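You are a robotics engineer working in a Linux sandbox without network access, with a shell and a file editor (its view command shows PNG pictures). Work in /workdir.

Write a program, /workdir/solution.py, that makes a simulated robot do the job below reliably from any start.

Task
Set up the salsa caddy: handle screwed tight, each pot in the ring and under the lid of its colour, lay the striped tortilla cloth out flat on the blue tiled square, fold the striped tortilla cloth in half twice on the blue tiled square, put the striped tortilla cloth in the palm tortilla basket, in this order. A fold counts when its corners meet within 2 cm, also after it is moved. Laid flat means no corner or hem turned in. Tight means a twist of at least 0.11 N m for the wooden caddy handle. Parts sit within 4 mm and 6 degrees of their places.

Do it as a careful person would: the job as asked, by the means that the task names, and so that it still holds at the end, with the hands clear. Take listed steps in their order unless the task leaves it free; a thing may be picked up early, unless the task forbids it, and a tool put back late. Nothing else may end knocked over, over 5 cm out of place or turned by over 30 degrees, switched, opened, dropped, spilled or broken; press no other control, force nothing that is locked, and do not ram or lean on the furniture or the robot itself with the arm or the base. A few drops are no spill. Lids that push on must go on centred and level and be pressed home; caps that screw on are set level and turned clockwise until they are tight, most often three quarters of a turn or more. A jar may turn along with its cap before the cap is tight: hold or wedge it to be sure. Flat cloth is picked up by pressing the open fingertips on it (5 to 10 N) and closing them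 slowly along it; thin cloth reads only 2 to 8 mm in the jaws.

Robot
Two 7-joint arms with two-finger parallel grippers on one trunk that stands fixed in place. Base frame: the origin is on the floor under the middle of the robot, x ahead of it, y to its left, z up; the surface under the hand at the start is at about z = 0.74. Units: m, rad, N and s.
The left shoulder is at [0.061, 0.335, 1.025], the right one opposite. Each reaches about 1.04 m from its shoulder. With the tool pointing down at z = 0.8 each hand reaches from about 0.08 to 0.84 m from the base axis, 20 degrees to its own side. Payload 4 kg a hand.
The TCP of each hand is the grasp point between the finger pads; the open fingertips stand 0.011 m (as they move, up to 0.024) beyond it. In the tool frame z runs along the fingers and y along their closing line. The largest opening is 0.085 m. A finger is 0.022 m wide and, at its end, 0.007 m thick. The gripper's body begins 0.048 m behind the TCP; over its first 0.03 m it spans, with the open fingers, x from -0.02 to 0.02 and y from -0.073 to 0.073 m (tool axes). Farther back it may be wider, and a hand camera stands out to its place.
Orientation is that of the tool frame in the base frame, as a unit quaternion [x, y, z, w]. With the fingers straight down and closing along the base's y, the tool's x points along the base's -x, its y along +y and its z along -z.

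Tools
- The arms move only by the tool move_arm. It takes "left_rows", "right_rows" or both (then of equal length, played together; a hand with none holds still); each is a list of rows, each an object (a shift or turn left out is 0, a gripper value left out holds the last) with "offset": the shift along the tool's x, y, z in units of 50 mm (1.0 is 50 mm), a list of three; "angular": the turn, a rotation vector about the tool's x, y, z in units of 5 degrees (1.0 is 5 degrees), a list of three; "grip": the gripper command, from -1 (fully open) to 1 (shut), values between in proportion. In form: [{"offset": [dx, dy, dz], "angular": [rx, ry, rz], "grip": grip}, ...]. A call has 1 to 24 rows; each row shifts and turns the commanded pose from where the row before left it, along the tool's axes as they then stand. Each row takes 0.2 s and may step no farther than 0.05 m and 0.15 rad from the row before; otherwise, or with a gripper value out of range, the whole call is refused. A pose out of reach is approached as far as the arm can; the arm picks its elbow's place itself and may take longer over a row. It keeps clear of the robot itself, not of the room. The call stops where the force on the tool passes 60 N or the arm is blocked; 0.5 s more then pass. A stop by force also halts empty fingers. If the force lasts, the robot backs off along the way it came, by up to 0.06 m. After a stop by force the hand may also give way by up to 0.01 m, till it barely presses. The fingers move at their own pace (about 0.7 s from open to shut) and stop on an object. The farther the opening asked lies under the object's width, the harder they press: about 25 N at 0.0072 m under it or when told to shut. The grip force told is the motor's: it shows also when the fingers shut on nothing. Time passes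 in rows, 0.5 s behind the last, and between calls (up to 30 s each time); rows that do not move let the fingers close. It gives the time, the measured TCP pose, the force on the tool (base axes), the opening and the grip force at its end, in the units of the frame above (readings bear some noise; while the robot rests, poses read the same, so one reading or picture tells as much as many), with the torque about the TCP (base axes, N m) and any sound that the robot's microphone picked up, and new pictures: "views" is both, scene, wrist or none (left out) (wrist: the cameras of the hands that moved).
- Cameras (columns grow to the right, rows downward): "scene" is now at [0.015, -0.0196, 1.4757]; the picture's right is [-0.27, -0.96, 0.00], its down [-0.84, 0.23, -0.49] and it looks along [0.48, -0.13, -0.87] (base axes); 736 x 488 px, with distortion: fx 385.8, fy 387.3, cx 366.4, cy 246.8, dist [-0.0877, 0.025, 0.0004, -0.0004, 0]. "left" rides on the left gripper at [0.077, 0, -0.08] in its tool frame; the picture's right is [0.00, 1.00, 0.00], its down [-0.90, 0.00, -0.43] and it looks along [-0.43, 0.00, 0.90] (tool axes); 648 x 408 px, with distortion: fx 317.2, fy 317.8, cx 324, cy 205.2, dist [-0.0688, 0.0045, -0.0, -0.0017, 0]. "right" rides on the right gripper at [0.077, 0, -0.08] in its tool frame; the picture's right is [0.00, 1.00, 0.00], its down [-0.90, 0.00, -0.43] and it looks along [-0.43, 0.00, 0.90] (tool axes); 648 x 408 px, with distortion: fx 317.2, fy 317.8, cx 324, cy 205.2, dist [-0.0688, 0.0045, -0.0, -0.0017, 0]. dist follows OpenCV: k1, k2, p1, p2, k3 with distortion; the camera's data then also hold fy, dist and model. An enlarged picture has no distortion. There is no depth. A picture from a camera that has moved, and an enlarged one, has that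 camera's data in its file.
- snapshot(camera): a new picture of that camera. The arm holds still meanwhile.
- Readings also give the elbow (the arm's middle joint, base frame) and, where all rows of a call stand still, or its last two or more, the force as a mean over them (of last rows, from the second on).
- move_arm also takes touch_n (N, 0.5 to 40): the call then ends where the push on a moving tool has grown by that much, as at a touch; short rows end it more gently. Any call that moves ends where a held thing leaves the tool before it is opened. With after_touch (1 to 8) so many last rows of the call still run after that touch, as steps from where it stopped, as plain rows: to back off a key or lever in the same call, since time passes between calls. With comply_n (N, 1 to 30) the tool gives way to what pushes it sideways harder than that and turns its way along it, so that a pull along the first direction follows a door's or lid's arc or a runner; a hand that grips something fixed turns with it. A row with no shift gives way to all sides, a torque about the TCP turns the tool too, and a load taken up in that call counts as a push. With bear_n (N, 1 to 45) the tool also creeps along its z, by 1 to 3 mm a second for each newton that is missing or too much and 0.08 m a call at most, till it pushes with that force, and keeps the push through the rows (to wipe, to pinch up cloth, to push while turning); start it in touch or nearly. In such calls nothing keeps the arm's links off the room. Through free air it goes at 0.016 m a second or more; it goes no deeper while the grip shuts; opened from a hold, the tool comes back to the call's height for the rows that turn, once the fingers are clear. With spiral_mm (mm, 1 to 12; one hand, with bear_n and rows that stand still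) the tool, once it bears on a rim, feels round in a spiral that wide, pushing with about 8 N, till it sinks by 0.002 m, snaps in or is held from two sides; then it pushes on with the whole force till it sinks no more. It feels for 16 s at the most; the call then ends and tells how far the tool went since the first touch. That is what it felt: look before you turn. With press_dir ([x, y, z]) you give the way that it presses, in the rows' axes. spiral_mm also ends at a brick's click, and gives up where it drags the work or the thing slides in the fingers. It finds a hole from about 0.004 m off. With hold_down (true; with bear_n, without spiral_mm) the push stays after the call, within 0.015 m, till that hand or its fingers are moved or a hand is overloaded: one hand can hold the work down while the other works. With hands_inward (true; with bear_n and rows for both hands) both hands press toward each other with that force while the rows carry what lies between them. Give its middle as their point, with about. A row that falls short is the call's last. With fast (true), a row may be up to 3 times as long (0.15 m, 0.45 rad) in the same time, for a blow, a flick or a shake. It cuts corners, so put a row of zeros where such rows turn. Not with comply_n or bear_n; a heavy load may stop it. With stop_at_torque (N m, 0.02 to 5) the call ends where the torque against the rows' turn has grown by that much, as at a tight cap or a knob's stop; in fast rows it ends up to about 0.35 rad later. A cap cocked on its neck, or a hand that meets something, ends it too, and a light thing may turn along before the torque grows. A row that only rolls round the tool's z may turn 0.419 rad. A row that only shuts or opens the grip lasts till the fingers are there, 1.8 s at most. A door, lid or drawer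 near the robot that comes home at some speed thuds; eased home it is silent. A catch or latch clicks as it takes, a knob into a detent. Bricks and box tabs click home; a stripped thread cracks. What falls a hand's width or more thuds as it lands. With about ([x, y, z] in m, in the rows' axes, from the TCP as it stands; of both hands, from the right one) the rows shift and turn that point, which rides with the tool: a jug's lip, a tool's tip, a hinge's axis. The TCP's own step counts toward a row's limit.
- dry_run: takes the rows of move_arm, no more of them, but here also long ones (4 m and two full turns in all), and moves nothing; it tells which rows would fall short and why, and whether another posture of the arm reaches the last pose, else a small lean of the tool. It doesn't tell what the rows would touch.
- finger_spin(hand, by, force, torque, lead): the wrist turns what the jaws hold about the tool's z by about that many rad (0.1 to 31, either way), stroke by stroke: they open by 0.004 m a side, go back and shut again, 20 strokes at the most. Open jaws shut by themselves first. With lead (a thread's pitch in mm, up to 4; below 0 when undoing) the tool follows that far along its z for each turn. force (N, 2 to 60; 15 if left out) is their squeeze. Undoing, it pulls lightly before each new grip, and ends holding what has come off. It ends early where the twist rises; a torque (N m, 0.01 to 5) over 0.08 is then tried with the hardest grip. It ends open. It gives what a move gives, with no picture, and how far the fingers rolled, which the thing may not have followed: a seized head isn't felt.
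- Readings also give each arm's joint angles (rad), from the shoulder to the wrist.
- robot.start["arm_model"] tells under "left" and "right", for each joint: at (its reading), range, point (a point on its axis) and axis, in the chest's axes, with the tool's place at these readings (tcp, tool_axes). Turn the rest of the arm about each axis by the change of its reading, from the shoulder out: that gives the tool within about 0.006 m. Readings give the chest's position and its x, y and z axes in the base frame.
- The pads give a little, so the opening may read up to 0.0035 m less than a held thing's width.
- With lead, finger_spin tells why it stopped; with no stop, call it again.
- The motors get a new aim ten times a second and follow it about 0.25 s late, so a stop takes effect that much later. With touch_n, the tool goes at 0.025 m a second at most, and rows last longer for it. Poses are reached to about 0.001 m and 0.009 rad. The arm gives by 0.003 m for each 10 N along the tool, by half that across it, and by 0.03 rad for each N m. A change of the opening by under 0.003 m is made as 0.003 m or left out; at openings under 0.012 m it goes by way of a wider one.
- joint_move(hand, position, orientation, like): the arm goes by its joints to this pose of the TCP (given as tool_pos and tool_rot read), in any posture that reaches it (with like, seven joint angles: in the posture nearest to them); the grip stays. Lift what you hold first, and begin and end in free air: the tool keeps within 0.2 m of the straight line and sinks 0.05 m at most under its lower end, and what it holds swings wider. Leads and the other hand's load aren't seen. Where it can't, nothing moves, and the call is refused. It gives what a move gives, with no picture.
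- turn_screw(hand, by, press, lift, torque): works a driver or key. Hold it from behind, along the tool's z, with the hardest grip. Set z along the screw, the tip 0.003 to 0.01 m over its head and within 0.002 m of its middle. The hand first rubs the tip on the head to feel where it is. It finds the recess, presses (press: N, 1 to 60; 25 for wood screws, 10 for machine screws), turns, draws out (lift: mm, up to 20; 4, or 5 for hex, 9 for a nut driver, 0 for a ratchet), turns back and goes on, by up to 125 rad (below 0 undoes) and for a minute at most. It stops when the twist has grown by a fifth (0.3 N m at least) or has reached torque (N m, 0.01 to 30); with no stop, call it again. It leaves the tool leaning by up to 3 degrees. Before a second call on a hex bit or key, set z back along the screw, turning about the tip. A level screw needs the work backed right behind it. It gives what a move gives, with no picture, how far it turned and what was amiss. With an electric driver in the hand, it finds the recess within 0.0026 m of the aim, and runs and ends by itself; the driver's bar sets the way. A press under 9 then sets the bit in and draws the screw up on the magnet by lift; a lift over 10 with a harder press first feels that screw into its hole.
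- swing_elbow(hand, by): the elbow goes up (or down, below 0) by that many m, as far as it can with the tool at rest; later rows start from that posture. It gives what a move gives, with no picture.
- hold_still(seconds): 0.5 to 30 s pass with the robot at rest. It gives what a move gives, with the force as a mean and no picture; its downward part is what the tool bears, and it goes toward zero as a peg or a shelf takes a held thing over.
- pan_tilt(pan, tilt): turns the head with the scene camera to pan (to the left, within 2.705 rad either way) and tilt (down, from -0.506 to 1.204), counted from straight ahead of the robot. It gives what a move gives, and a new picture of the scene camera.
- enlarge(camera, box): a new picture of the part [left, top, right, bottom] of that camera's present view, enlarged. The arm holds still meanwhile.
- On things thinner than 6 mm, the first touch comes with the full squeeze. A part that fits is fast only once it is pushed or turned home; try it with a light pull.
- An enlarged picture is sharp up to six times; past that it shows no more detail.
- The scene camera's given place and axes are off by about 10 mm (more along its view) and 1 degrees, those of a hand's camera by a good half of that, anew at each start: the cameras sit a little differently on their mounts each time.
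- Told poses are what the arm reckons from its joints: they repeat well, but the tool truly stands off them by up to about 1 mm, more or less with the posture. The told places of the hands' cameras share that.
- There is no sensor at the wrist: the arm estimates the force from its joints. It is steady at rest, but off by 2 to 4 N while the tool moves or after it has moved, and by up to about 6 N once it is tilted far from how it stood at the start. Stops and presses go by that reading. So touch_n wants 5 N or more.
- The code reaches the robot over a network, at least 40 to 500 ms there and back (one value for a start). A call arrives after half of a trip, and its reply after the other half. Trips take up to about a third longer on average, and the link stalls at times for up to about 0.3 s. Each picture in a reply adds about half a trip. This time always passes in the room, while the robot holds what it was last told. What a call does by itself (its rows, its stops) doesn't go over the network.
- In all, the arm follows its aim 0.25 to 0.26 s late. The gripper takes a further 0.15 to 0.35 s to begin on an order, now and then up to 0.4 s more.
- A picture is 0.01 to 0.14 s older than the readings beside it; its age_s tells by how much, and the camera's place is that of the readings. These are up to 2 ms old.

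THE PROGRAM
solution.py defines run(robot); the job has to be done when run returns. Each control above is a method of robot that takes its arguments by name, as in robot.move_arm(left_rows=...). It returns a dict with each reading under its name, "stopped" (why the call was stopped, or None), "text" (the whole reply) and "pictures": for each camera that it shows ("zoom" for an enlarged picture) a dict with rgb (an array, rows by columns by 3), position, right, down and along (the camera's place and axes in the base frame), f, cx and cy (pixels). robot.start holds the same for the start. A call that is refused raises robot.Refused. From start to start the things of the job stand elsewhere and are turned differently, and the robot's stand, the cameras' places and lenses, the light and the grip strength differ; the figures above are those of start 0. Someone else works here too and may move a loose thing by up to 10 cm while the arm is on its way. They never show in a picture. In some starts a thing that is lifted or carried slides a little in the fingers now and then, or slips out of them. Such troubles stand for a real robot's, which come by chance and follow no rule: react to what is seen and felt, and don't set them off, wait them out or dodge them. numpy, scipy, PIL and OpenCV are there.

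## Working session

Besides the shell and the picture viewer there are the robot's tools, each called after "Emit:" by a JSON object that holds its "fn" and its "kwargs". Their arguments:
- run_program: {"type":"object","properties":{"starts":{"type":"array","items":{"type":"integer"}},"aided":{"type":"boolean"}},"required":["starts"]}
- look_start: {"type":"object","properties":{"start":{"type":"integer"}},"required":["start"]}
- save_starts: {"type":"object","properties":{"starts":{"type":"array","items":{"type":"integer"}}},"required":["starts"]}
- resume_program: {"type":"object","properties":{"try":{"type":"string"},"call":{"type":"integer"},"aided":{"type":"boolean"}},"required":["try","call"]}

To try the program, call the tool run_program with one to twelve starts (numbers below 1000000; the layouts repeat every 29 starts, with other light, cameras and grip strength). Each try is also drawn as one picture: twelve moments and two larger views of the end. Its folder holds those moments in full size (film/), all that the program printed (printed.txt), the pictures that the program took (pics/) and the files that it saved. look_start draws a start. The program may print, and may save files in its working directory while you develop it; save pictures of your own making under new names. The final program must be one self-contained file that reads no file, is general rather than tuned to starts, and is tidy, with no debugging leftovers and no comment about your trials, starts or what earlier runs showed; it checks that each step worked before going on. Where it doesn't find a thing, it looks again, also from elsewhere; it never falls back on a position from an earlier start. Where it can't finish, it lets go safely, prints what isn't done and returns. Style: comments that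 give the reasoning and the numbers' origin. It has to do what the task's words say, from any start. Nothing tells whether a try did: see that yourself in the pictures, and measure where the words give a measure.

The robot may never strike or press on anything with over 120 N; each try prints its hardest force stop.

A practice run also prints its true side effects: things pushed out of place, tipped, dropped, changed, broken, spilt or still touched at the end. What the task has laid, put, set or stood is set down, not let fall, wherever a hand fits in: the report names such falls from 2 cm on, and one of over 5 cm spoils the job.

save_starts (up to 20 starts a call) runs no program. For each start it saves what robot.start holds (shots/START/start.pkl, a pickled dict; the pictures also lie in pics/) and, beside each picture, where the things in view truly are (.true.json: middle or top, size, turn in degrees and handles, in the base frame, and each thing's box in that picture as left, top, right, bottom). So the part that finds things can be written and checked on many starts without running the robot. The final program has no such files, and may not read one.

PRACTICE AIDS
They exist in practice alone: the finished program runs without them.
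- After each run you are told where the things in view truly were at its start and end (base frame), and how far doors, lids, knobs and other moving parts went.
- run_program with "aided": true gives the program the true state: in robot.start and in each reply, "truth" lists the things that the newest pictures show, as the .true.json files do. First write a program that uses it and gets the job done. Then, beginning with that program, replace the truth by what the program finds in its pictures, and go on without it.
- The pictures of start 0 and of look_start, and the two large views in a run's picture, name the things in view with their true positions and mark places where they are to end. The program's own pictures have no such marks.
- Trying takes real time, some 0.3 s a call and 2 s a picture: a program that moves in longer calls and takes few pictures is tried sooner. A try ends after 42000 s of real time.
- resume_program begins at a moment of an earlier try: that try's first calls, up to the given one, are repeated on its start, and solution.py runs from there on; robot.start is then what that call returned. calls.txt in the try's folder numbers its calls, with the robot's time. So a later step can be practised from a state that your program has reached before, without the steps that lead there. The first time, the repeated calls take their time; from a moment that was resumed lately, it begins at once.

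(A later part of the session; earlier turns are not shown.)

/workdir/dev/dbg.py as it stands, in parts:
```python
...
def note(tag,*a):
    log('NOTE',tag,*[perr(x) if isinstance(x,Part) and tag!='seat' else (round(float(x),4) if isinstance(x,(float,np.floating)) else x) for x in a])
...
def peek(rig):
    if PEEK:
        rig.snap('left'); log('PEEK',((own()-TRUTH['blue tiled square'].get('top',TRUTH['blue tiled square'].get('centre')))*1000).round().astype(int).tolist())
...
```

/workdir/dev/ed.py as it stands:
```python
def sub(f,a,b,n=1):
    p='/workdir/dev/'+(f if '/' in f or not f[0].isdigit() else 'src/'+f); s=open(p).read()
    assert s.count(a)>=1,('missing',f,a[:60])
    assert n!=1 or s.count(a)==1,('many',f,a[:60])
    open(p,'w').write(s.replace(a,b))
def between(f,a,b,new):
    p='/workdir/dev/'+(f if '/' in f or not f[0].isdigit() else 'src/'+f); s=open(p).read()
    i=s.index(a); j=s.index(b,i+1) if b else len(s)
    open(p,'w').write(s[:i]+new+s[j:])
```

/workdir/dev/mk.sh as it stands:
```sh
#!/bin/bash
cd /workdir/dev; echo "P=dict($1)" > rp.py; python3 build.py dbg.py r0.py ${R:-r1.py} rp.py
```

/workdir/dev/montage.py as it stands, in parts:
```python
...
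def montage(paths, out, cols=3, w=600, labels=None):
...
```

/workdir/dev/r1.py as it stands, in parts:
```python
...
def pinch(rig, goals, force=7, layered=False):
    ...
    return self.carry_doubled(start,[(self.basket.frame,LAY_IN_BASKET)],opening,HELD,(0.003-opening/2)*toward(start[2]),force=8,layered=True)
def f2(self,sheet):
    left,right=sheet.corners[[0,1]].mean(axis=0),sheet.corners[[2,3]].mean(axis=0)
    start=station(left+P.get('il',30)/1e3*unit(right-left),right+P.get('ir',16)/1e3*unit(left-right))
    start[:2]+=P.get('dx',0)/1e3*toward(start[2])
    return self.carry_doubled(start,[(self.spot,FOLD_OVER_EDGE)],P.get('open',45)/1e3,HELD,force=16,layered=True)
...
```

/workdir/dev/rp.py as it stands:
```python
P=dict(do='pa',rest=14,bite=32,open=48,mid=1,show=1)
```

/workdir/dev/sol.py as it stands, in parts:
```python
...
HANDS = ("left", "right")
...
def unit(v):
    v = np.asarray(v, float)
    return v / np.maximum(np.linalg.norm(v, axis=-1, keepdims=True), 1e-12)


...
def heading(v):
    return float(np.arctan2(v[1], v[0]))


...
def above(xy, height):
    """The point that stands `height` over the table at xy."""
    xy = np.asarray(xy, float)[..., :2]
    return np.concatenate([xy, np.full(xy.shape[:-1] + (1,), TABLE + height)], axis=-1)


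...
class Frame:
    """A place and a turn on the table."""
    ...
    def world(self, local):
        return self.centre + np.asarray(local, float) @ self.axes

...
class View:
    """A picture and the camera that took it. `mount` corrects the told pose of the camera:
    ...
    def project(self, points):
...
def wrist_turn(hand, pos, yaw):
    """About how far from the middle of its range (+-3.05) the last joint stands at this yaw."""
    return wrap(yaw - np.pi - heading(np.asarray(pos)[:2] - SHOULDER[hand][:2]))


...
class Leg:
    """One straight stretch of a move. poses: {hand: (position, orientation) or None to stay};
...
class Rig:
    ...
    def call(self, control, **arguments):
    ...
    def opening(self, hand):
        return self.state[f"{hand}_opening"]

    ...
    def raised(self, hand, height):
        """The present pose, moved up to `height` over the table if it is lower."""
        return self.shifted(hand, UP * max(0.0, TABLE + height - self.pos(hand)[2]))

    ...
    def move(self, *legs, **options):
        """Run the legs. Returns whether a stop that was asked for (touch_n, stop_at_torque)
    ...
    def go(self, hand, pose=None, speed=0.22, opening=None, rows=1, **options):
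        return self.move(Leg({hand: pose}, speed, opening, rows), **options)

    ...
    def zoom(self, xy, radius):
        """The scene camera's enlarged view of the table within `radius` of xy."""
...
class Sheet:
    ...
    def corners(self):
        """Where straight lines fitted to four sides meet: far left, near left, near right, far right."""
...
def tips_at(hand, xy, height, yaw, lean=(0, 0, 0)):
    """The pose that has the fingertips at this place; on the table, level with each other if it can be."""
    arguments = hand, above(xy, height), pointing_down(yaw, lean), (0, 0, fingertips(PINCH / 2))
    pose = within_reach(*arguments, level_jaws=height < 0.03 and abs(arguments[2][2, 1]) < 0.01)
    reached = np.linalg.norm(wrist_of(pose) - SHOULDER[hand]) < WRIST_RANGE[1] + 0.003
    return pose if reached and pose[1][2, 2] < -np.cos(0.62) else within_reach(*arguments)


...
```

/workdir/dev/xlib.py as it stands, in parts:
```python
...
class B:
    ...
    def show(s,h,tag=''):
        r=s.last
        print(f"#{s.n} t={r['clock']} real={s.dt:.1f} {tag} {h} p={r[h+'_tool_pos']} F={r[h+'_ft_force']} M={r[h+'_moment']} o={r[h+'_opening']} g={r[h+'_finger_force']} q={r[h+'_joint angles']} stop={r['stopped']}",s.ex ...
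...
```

View /workdir/view/a.png

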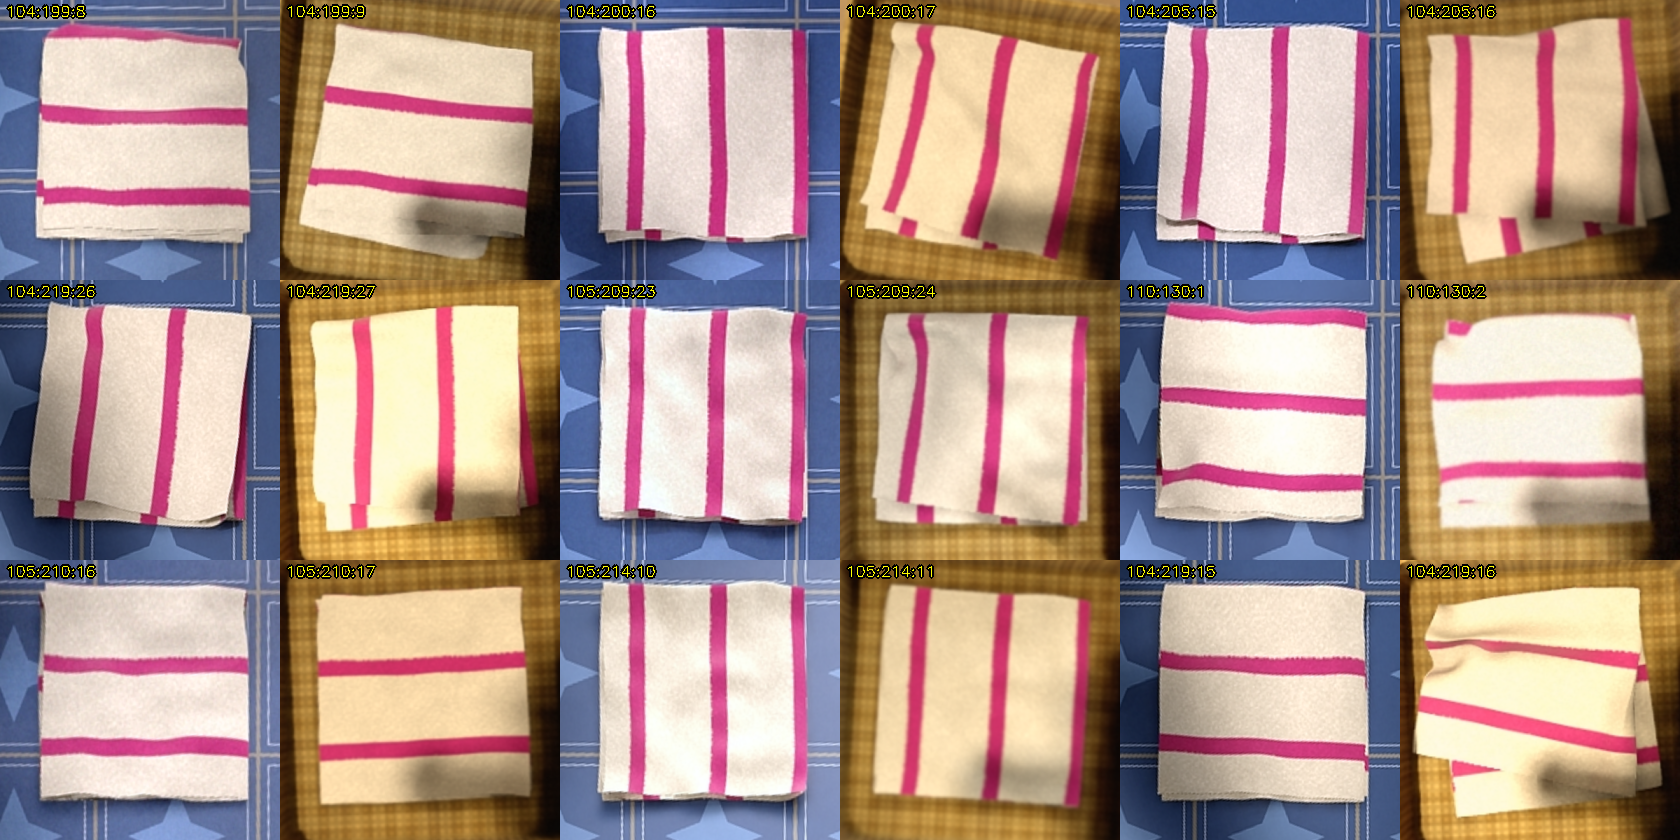

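```bash
cd /workdir/dev; python3 - <<'E'
from ed import *
sub('r1.py','''def f2(self''','''def show(rig):
    rig.move(Leg(dict.fromkeys(HANDS),rows=3))
    v=View(rig.call('pan_tilt',pan=0.05,tilt=0.6)['pictures']['scene'],'scene',rig.mounts['scene']); u,w=v.project(above((0.6,0.04),0.33)[None])[0]
    rig.call('enlarge',camera='scene',box=[int(u-90),int(w-60),int(u+90),int(w+60)])
def pc(self,sheet):
    rig,hand=self.rig,'left'
    out=unit(sheet.corners[3]-sheet.corners[1]); opening=P.get('open',50)/1e3; bite=P.get('bite',36)/1e3
    xy=sheet.corners[3]+(opening/2-bite)*out; yaw=min((heading(out)+s*np.pi/2 for s in(1,-1)),key=lambda a:abs(wrist_turn(hand,xy,a)))
    rig.move(Leg({hand:tips_at(hand,xy,0.17,yaw)},opening=opening),Leg({hand:tips_at(hand,xy,0.03,yaw)},0.2),Leg({hand:tips_at(hand,xy,0.005,yaw)},0.1))
    xy=xy+(0.003-opening/2)*out
    pinch(rig,{hand:tips_at(hand,xy,0,yaw)},8); peek(rig)
    rig.go(hand,tips_at(hand,xy,0.23,yaw),0.13)
    if P.get('show'):
        rig.go(hand,tips_at(hand,(0.6,0.04),0.4,yaw-heading(out)),0.15); show(rig)
    way=Frame(self.basket.frame.centre,self.basket.frame.yaw+P.get('dir',-1)*np.pi/4); yaw+=way.yaw-heading(out)
    path=P.get('path',[(-0.17,0.23),(-0.17,0.18),(-0.03,0.12),(0.065,0.025),(0.078,0.013)])
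    poses=[tips_at(hand,way.world((s,0)),z,yaw) for s,z in path]
    rig.move(Leg({hand:poses[0]},0.15),Leg({hand:None},rows=3)); note('lifted',[rig.opening(hand)]); peek(rig)
    rig.move(*(Leg({hand:p},0.1) for p in poses[1:]))
    rig.go(hand,opening=0.022,rows=4); rig.go(hand,rig.raised(hand,0.2))
def f2(self''')
E
./mk.sh "do='pc',rest=14,show=1"
cat > sh.py <<'E'
import glob,cv2,numpy as np,sys
R=[]
for g in sys.argv[1:]:
    ps=sorted(glob.glob('/workdir/runs/%s*/pics/*zoom*.png'%g)); ls=sorted(glob.glob('/workdir/runs/%s*/pics/*left*.png'%g))
    f=lambda im,w:cv2.resize(im,(w,400),interpolation=cv2.INTER_CUBIC)
    R.append(np.hstack([f(cv2.imread(ls[-3])[:,120:528],400),f(cv2.imread(ps[-1]),600),f(cv2.imread(ls[-1])[:300,174:474],400)]))
cv2.imwrite('/workdir/view/a.png',np.vstack(R))
E
```

```text
(no output)
```

Emit:
{"fn": "resume_program", "kwargs": {"try": "103_start130", "call": 154, "aided": true}}

```text
start 130: the program ran to its end; ended at 394 s after 25 calls; force stops 0; side effects: none; picture: runs/112_start130/film.png
truly, at the start (base frame, m): stone caddy base middle [0.559, -0.22, 0.756], turned -84.0 degrees; red salsa pot middle [0.363, -0.186, 0.769], turned 141.0 degrees; red pot lid middle [0.283, -0.288, 0.763], turned -88.0 degrees; green salsa pot middle [0.275, -0.47, 0.769], turned 65.0 degrees; green pot lid middle [0.285, -0.366, 0.763], turned -88.0 degrees; white cream pot middle [0.365, -0.363, 0.769], turned -88.0 degrees; white pot lid middle [0.28, -0.21, 0.763], turned -88.0 degrees; wooden caddy handle middle [0.357, -0.442, 0.81], turned -88.0 degrees; striped tortilla cloth middle [0.605, 0.383, 0.756], its own corners [[0.729, 0.35, 0.766], [0.675, 0.429, 0.743], [0.564, 0.349, 0.747], [0.629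, 0.351, 0.747]], 24% lying open; blue tiled square top [0.415, 0.03, 0.74], turned 90.0 degrees; tortilla basket top [0.34, 0.361, 0.745], turned -88.0 degrees; palm tortilla basket middle [0.34, 0.361, 0.76], turned -88.0 degrees; caddy leaflet middle [0.821, -0.075, 0.873], turned -90.0 degrees; purple prep board middle [0.324, -0.322, 0.744], turned -88.0 degrees
truly, at the end (base frame, m): stone caddy base middle [0.559, -0.22, 0.756], turned -84.0 degrees; red salsa pot middle [0.363, -0.186, 0.769], turned 141.0 degrees; red pot lid middle [0.283, -0.288, 0.763], turned -88.0 degrees; green salsa pot middle [0.275, -0.47, 0.769], turned 65.0 degrees; green pot lid middle [0.285, -0.366, 0.763], turned -88.0 degrees; white cream pot middle [0.365, -0.363, 0.769], turned -88.0 degrees; white pot lid middle [0.28, -0.21, 0.763], turned -88.0 degrees; wooden caddy handle middle [0.357, -0.442, 0.81], turned -88.0 degrees; striped tortilla cloth middle [0.358, 0.375, 0.749], its own corners [[0.309, 0.459, 0.756], [0.306, 0.454, 0.754], [0.305, 0.456, 0.761], [0.322, 0.46, 0.754]], 25% lying open; blue tiled square top [0.415, 0.03, 0.74], turned 90.0 degrees; tortilla basket top [0.34, 0.361, 0.745], turned -88.0 degrees; palm tortilla basket middle [0.34, 0.361, 0.76], turned -88.0 degrees; purple prep board middle [0.324, -0.322, 0.744], turned -88.0 degrees
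```

```bash
cd /workdir/dev; python3 rs.py '112*'; python3 sh.py 112
```

```text
112 do:pc,rest:14,show:1 [2.4] [45.1] 
    pinch (7,2,0) (7,1,0) (7,2,0) (7,2,0) [2.4] hang (0,0,58) (-3,-11,51) (-12,-11,58) (-17,-4,60) end (0,0,14) (-13,-1,16) (-16,-6,14) (-17,-4,21) gap 17 str 0 93 sides [148 151 148 146 ] blunt [8 4 4 9 ] <run_path>.Trouble: the cloth is not seen folded in the basket
```

View /workdir/view/a.png

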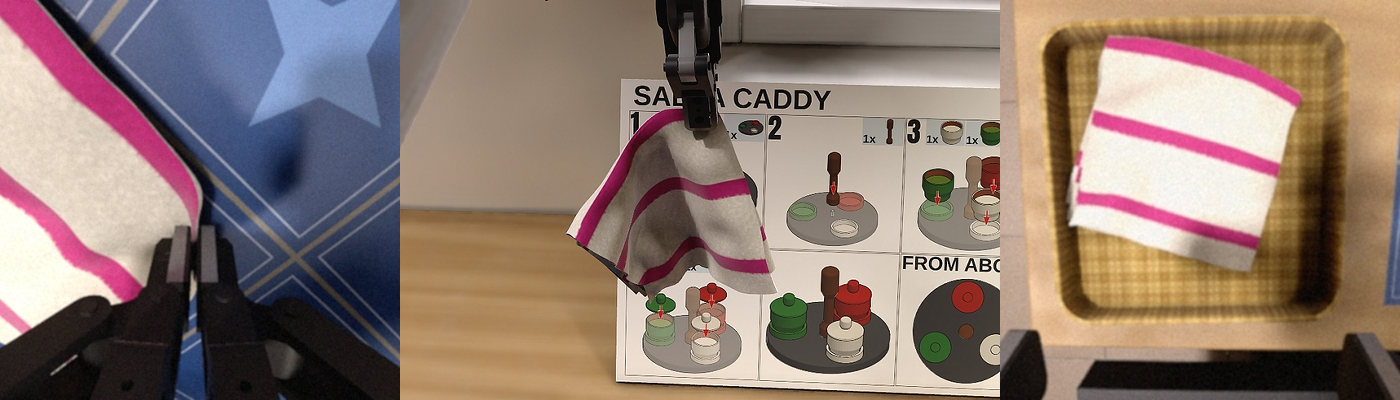

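```bash
cd /workdir/dev; python3 - <<'E'
from ed import *
sub('r1.py','''    rig.move(*(Leg({hand:p},0.1) for p in poses[1:]))
''','''    if P.get('film'):
        for p in poses[1:]:
            rig.move(Leg({hand:p},0.1)); rig.zoom(way.world((-0.03,0)),0.2); peek(rig)
    else: rig.move(*(Leg({hand:p},0.1) for p in poses[1:]))
''')
sub('r1.py',"P.get('dir',-1)*np.pi/4)","np.radians(P.get('dir',-45)))")
E
./mk.sh "do='pc',rest=14,bite=40,open=52,film=1,path=[(-0.18,0.23),(-0.18,0.19),(-0.1,0.17),(-0.03,0.12),(0.02,0.07),(0.06,0.03),(0.074,0.013)]"
cat > sh2.py <<'E'
import glob,cv2,numpy as np,sys
from common import montage
g=sys.argv[1]
ps=sorted(glob.glob('/workdir/runs/%s*/pics/*zoom*.png'%g))[-6:]; ls=sorted(glob.glob('/workdir/runs/%s*/pics/*left*.png'%g))[-7:]
montage([cv2.resize(cv2.imread(p),(400,300)) for p in ps+ls[:5]+ls[-1:]],'../view/a.png',4,400,['']*12)
E
```

```text
(no output)
```

Emit:
{"fn": "resume_program", "kwargs": {"try": "103_start130", "call": 154, "aided": true}}

```text
start 130: the program ran to its end; ended at 394 s after 39 calls; force stops 0; side effects: none; picture: runs/113_start130/film.png
truly, at the start (base frame, m): stone caddy base middle [0.559, -0.22, 0.756], turned -84.0 degrees; red salsa pot middle [0.363, -0.186, 0.769], turned 141.0 degrees; red pot lid middle [0.283, -0.288, 0.763], turned -88.0 degrees; green salsa pot middle [0.275, -0.47, 0.769], turned 65.0 degrees; green pot lid middle [0.285, -0.366, 0.763], turned -88.0 degrees; white cream pot middle [0.365, -0.363, 0.769], turned -88.0 degrees; white pot lid middle [0.28, -0.21, 0.763], turned -88.0 degrees; wooden caddy handle middle [0.357, -0.442, 0.81], turned -88.0 degrees; striped tortilla cloth middle [0.605, 0.383, 0.756], its own corners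 [[0.729, 0.35, 0.766], [0.675, 0.429, 0.743], [0.564, 0.349, 0.747], [0.629, 0.351, 0.747]], 24% lying open; blue tiled square top [0.415, 0.03, 0.74], turned 90.0 degrees; tortilla basket top [0.34, 0.361, 0.745], turned -88.0 degrees; palm tortilla basket middle [0.34, 0.361, 0.76], turned -88.0 degrees; caddy leaflet middle [0.821, -0.075, 0.873], turned -90.0 degrees; purple prep board middle [0.324, -0.322, 0.744], turned -88.0 degrees
truly, at the end (base frame, m): stone caddy base middle [0.559, -0.22, 0.756], turned -84.0 degrees; red salsa pot middle [0.363, -0.186, 0.769], turned 141.0 degrees; red pot lid middle [0.283, -0.288, 0.763], turned -88.0 degrees; green salsa pot middle [0.275, -0.47, 0.769], turned 65.0 degrees; green pot lid middle [0.285, -0.366, 0.763], turned -88.0 degrees; white cream pot middle [0.365, -0.363, 0.769], turned -88.0 degrees; white pot lid middle [0.28, -0.21, 0.763], turned -88.0 degrees; wooden caddy handle middle [0.357, -0.442, 0.81], turned -88.0 degrees; striped tortilla cloth middle [0.347, 0.369, 0.751], its own corners [[0.291, 0.456, 0.746], [0.272, 0.433, 0.746], [0.273, 0.428, 0.756], [0.307, 0.457, 0.746]], 27% lying open; blue tiled square top [0.415, 0.03, 0.74], turned 90.0 degrees; tortilla basket top [0.34, 0.361, 0.745], turned -88.0 degrees; palm tortilla basket middle [0.34, 0.361, 0.76], turned -88.0 degrees; purple prep board middle [0.324, -0.322, 0.744], turned -88.0 degrees
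```

```bash
cd /workdir/dev; python3 rs.py '113*'; grep PEEK ../runs/113*/out.txt; python3 sh2.py 113
```

```text
113 do:pc,rest:14,bite:40,open:52,film:1,path:[(-0.18,0.23),(-0.18,0.19),(-0.1,0.17),(-0.03,0.12),(0.02,0.07),(0.06,0.03),(0.074,0.013)] [2.4] [44.8] 
    pinch (1,0,0) (1,-1,0) (1,-1,-1) (1,-1,0) [2.4] hang (0,0,65) (-32,2,53) (-59,0,59) (-69,-1,65) hang (0,0,23) (-34,13,11) (-61,9,16) (-71,8,22) hang (0,0,6) (-29,10,1) (-58,-1,4) (-64,6,13) hang (0,0,9) (-33,-1,1) (-60,-9,18) (-60,-2,29) hang (0,0,33) (-22,-1,40) (-46,-1,24) (-49,-2,30) hang (0,0,16) (-17,0,18) (-36,-18,7) (-36,-22,16) hang (0,0,6) (-16,-1,6) (-35,-24,6) (-33,-31,16) end (0,0,6) (-16,-1,6) (-35,-24,6) (-34,-29,16) gap 44 str 0 85 sides [166 176 139 141 ] blunt [ 4 25 3 8 ] <run_path>.Trouble: the cloth is not seen folded in the basket
PEEK [[-87, 104, 2], [-88, 96, 2], [-83, 101, 9], [-80, 103, 1]]
PEEK [[-191, 496, 53], [-218, 494, 59], [-228, 493, 65], [-159, 494, 65]]
PEEK [[-180, 492, 11], [-207, 488, 16], [-217, 487, 22], [-146, 479, 23]]
PEEK [[-152, 461, 1], [-181, 450, 4], [-187, 457, 13], [-123, 451, 6]]
PEEK [[-162, 461, 1], [-189, 453, 18], [-189, 460, 29], [-129, 462, 9]]
PEEK [[-137, 428, 40], [-161, 428, 24], [-164, 427, 30], [-115, 429, 33]]
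PEEK [[-130, 429, 18], [-149, 411, 7], [-149, 407, 16], [-113, 429, 16]]
PEEK [[-124, 426, 6], [-143, 403, 6], [-141, 396, 16], [-108, 427, 6]]
```

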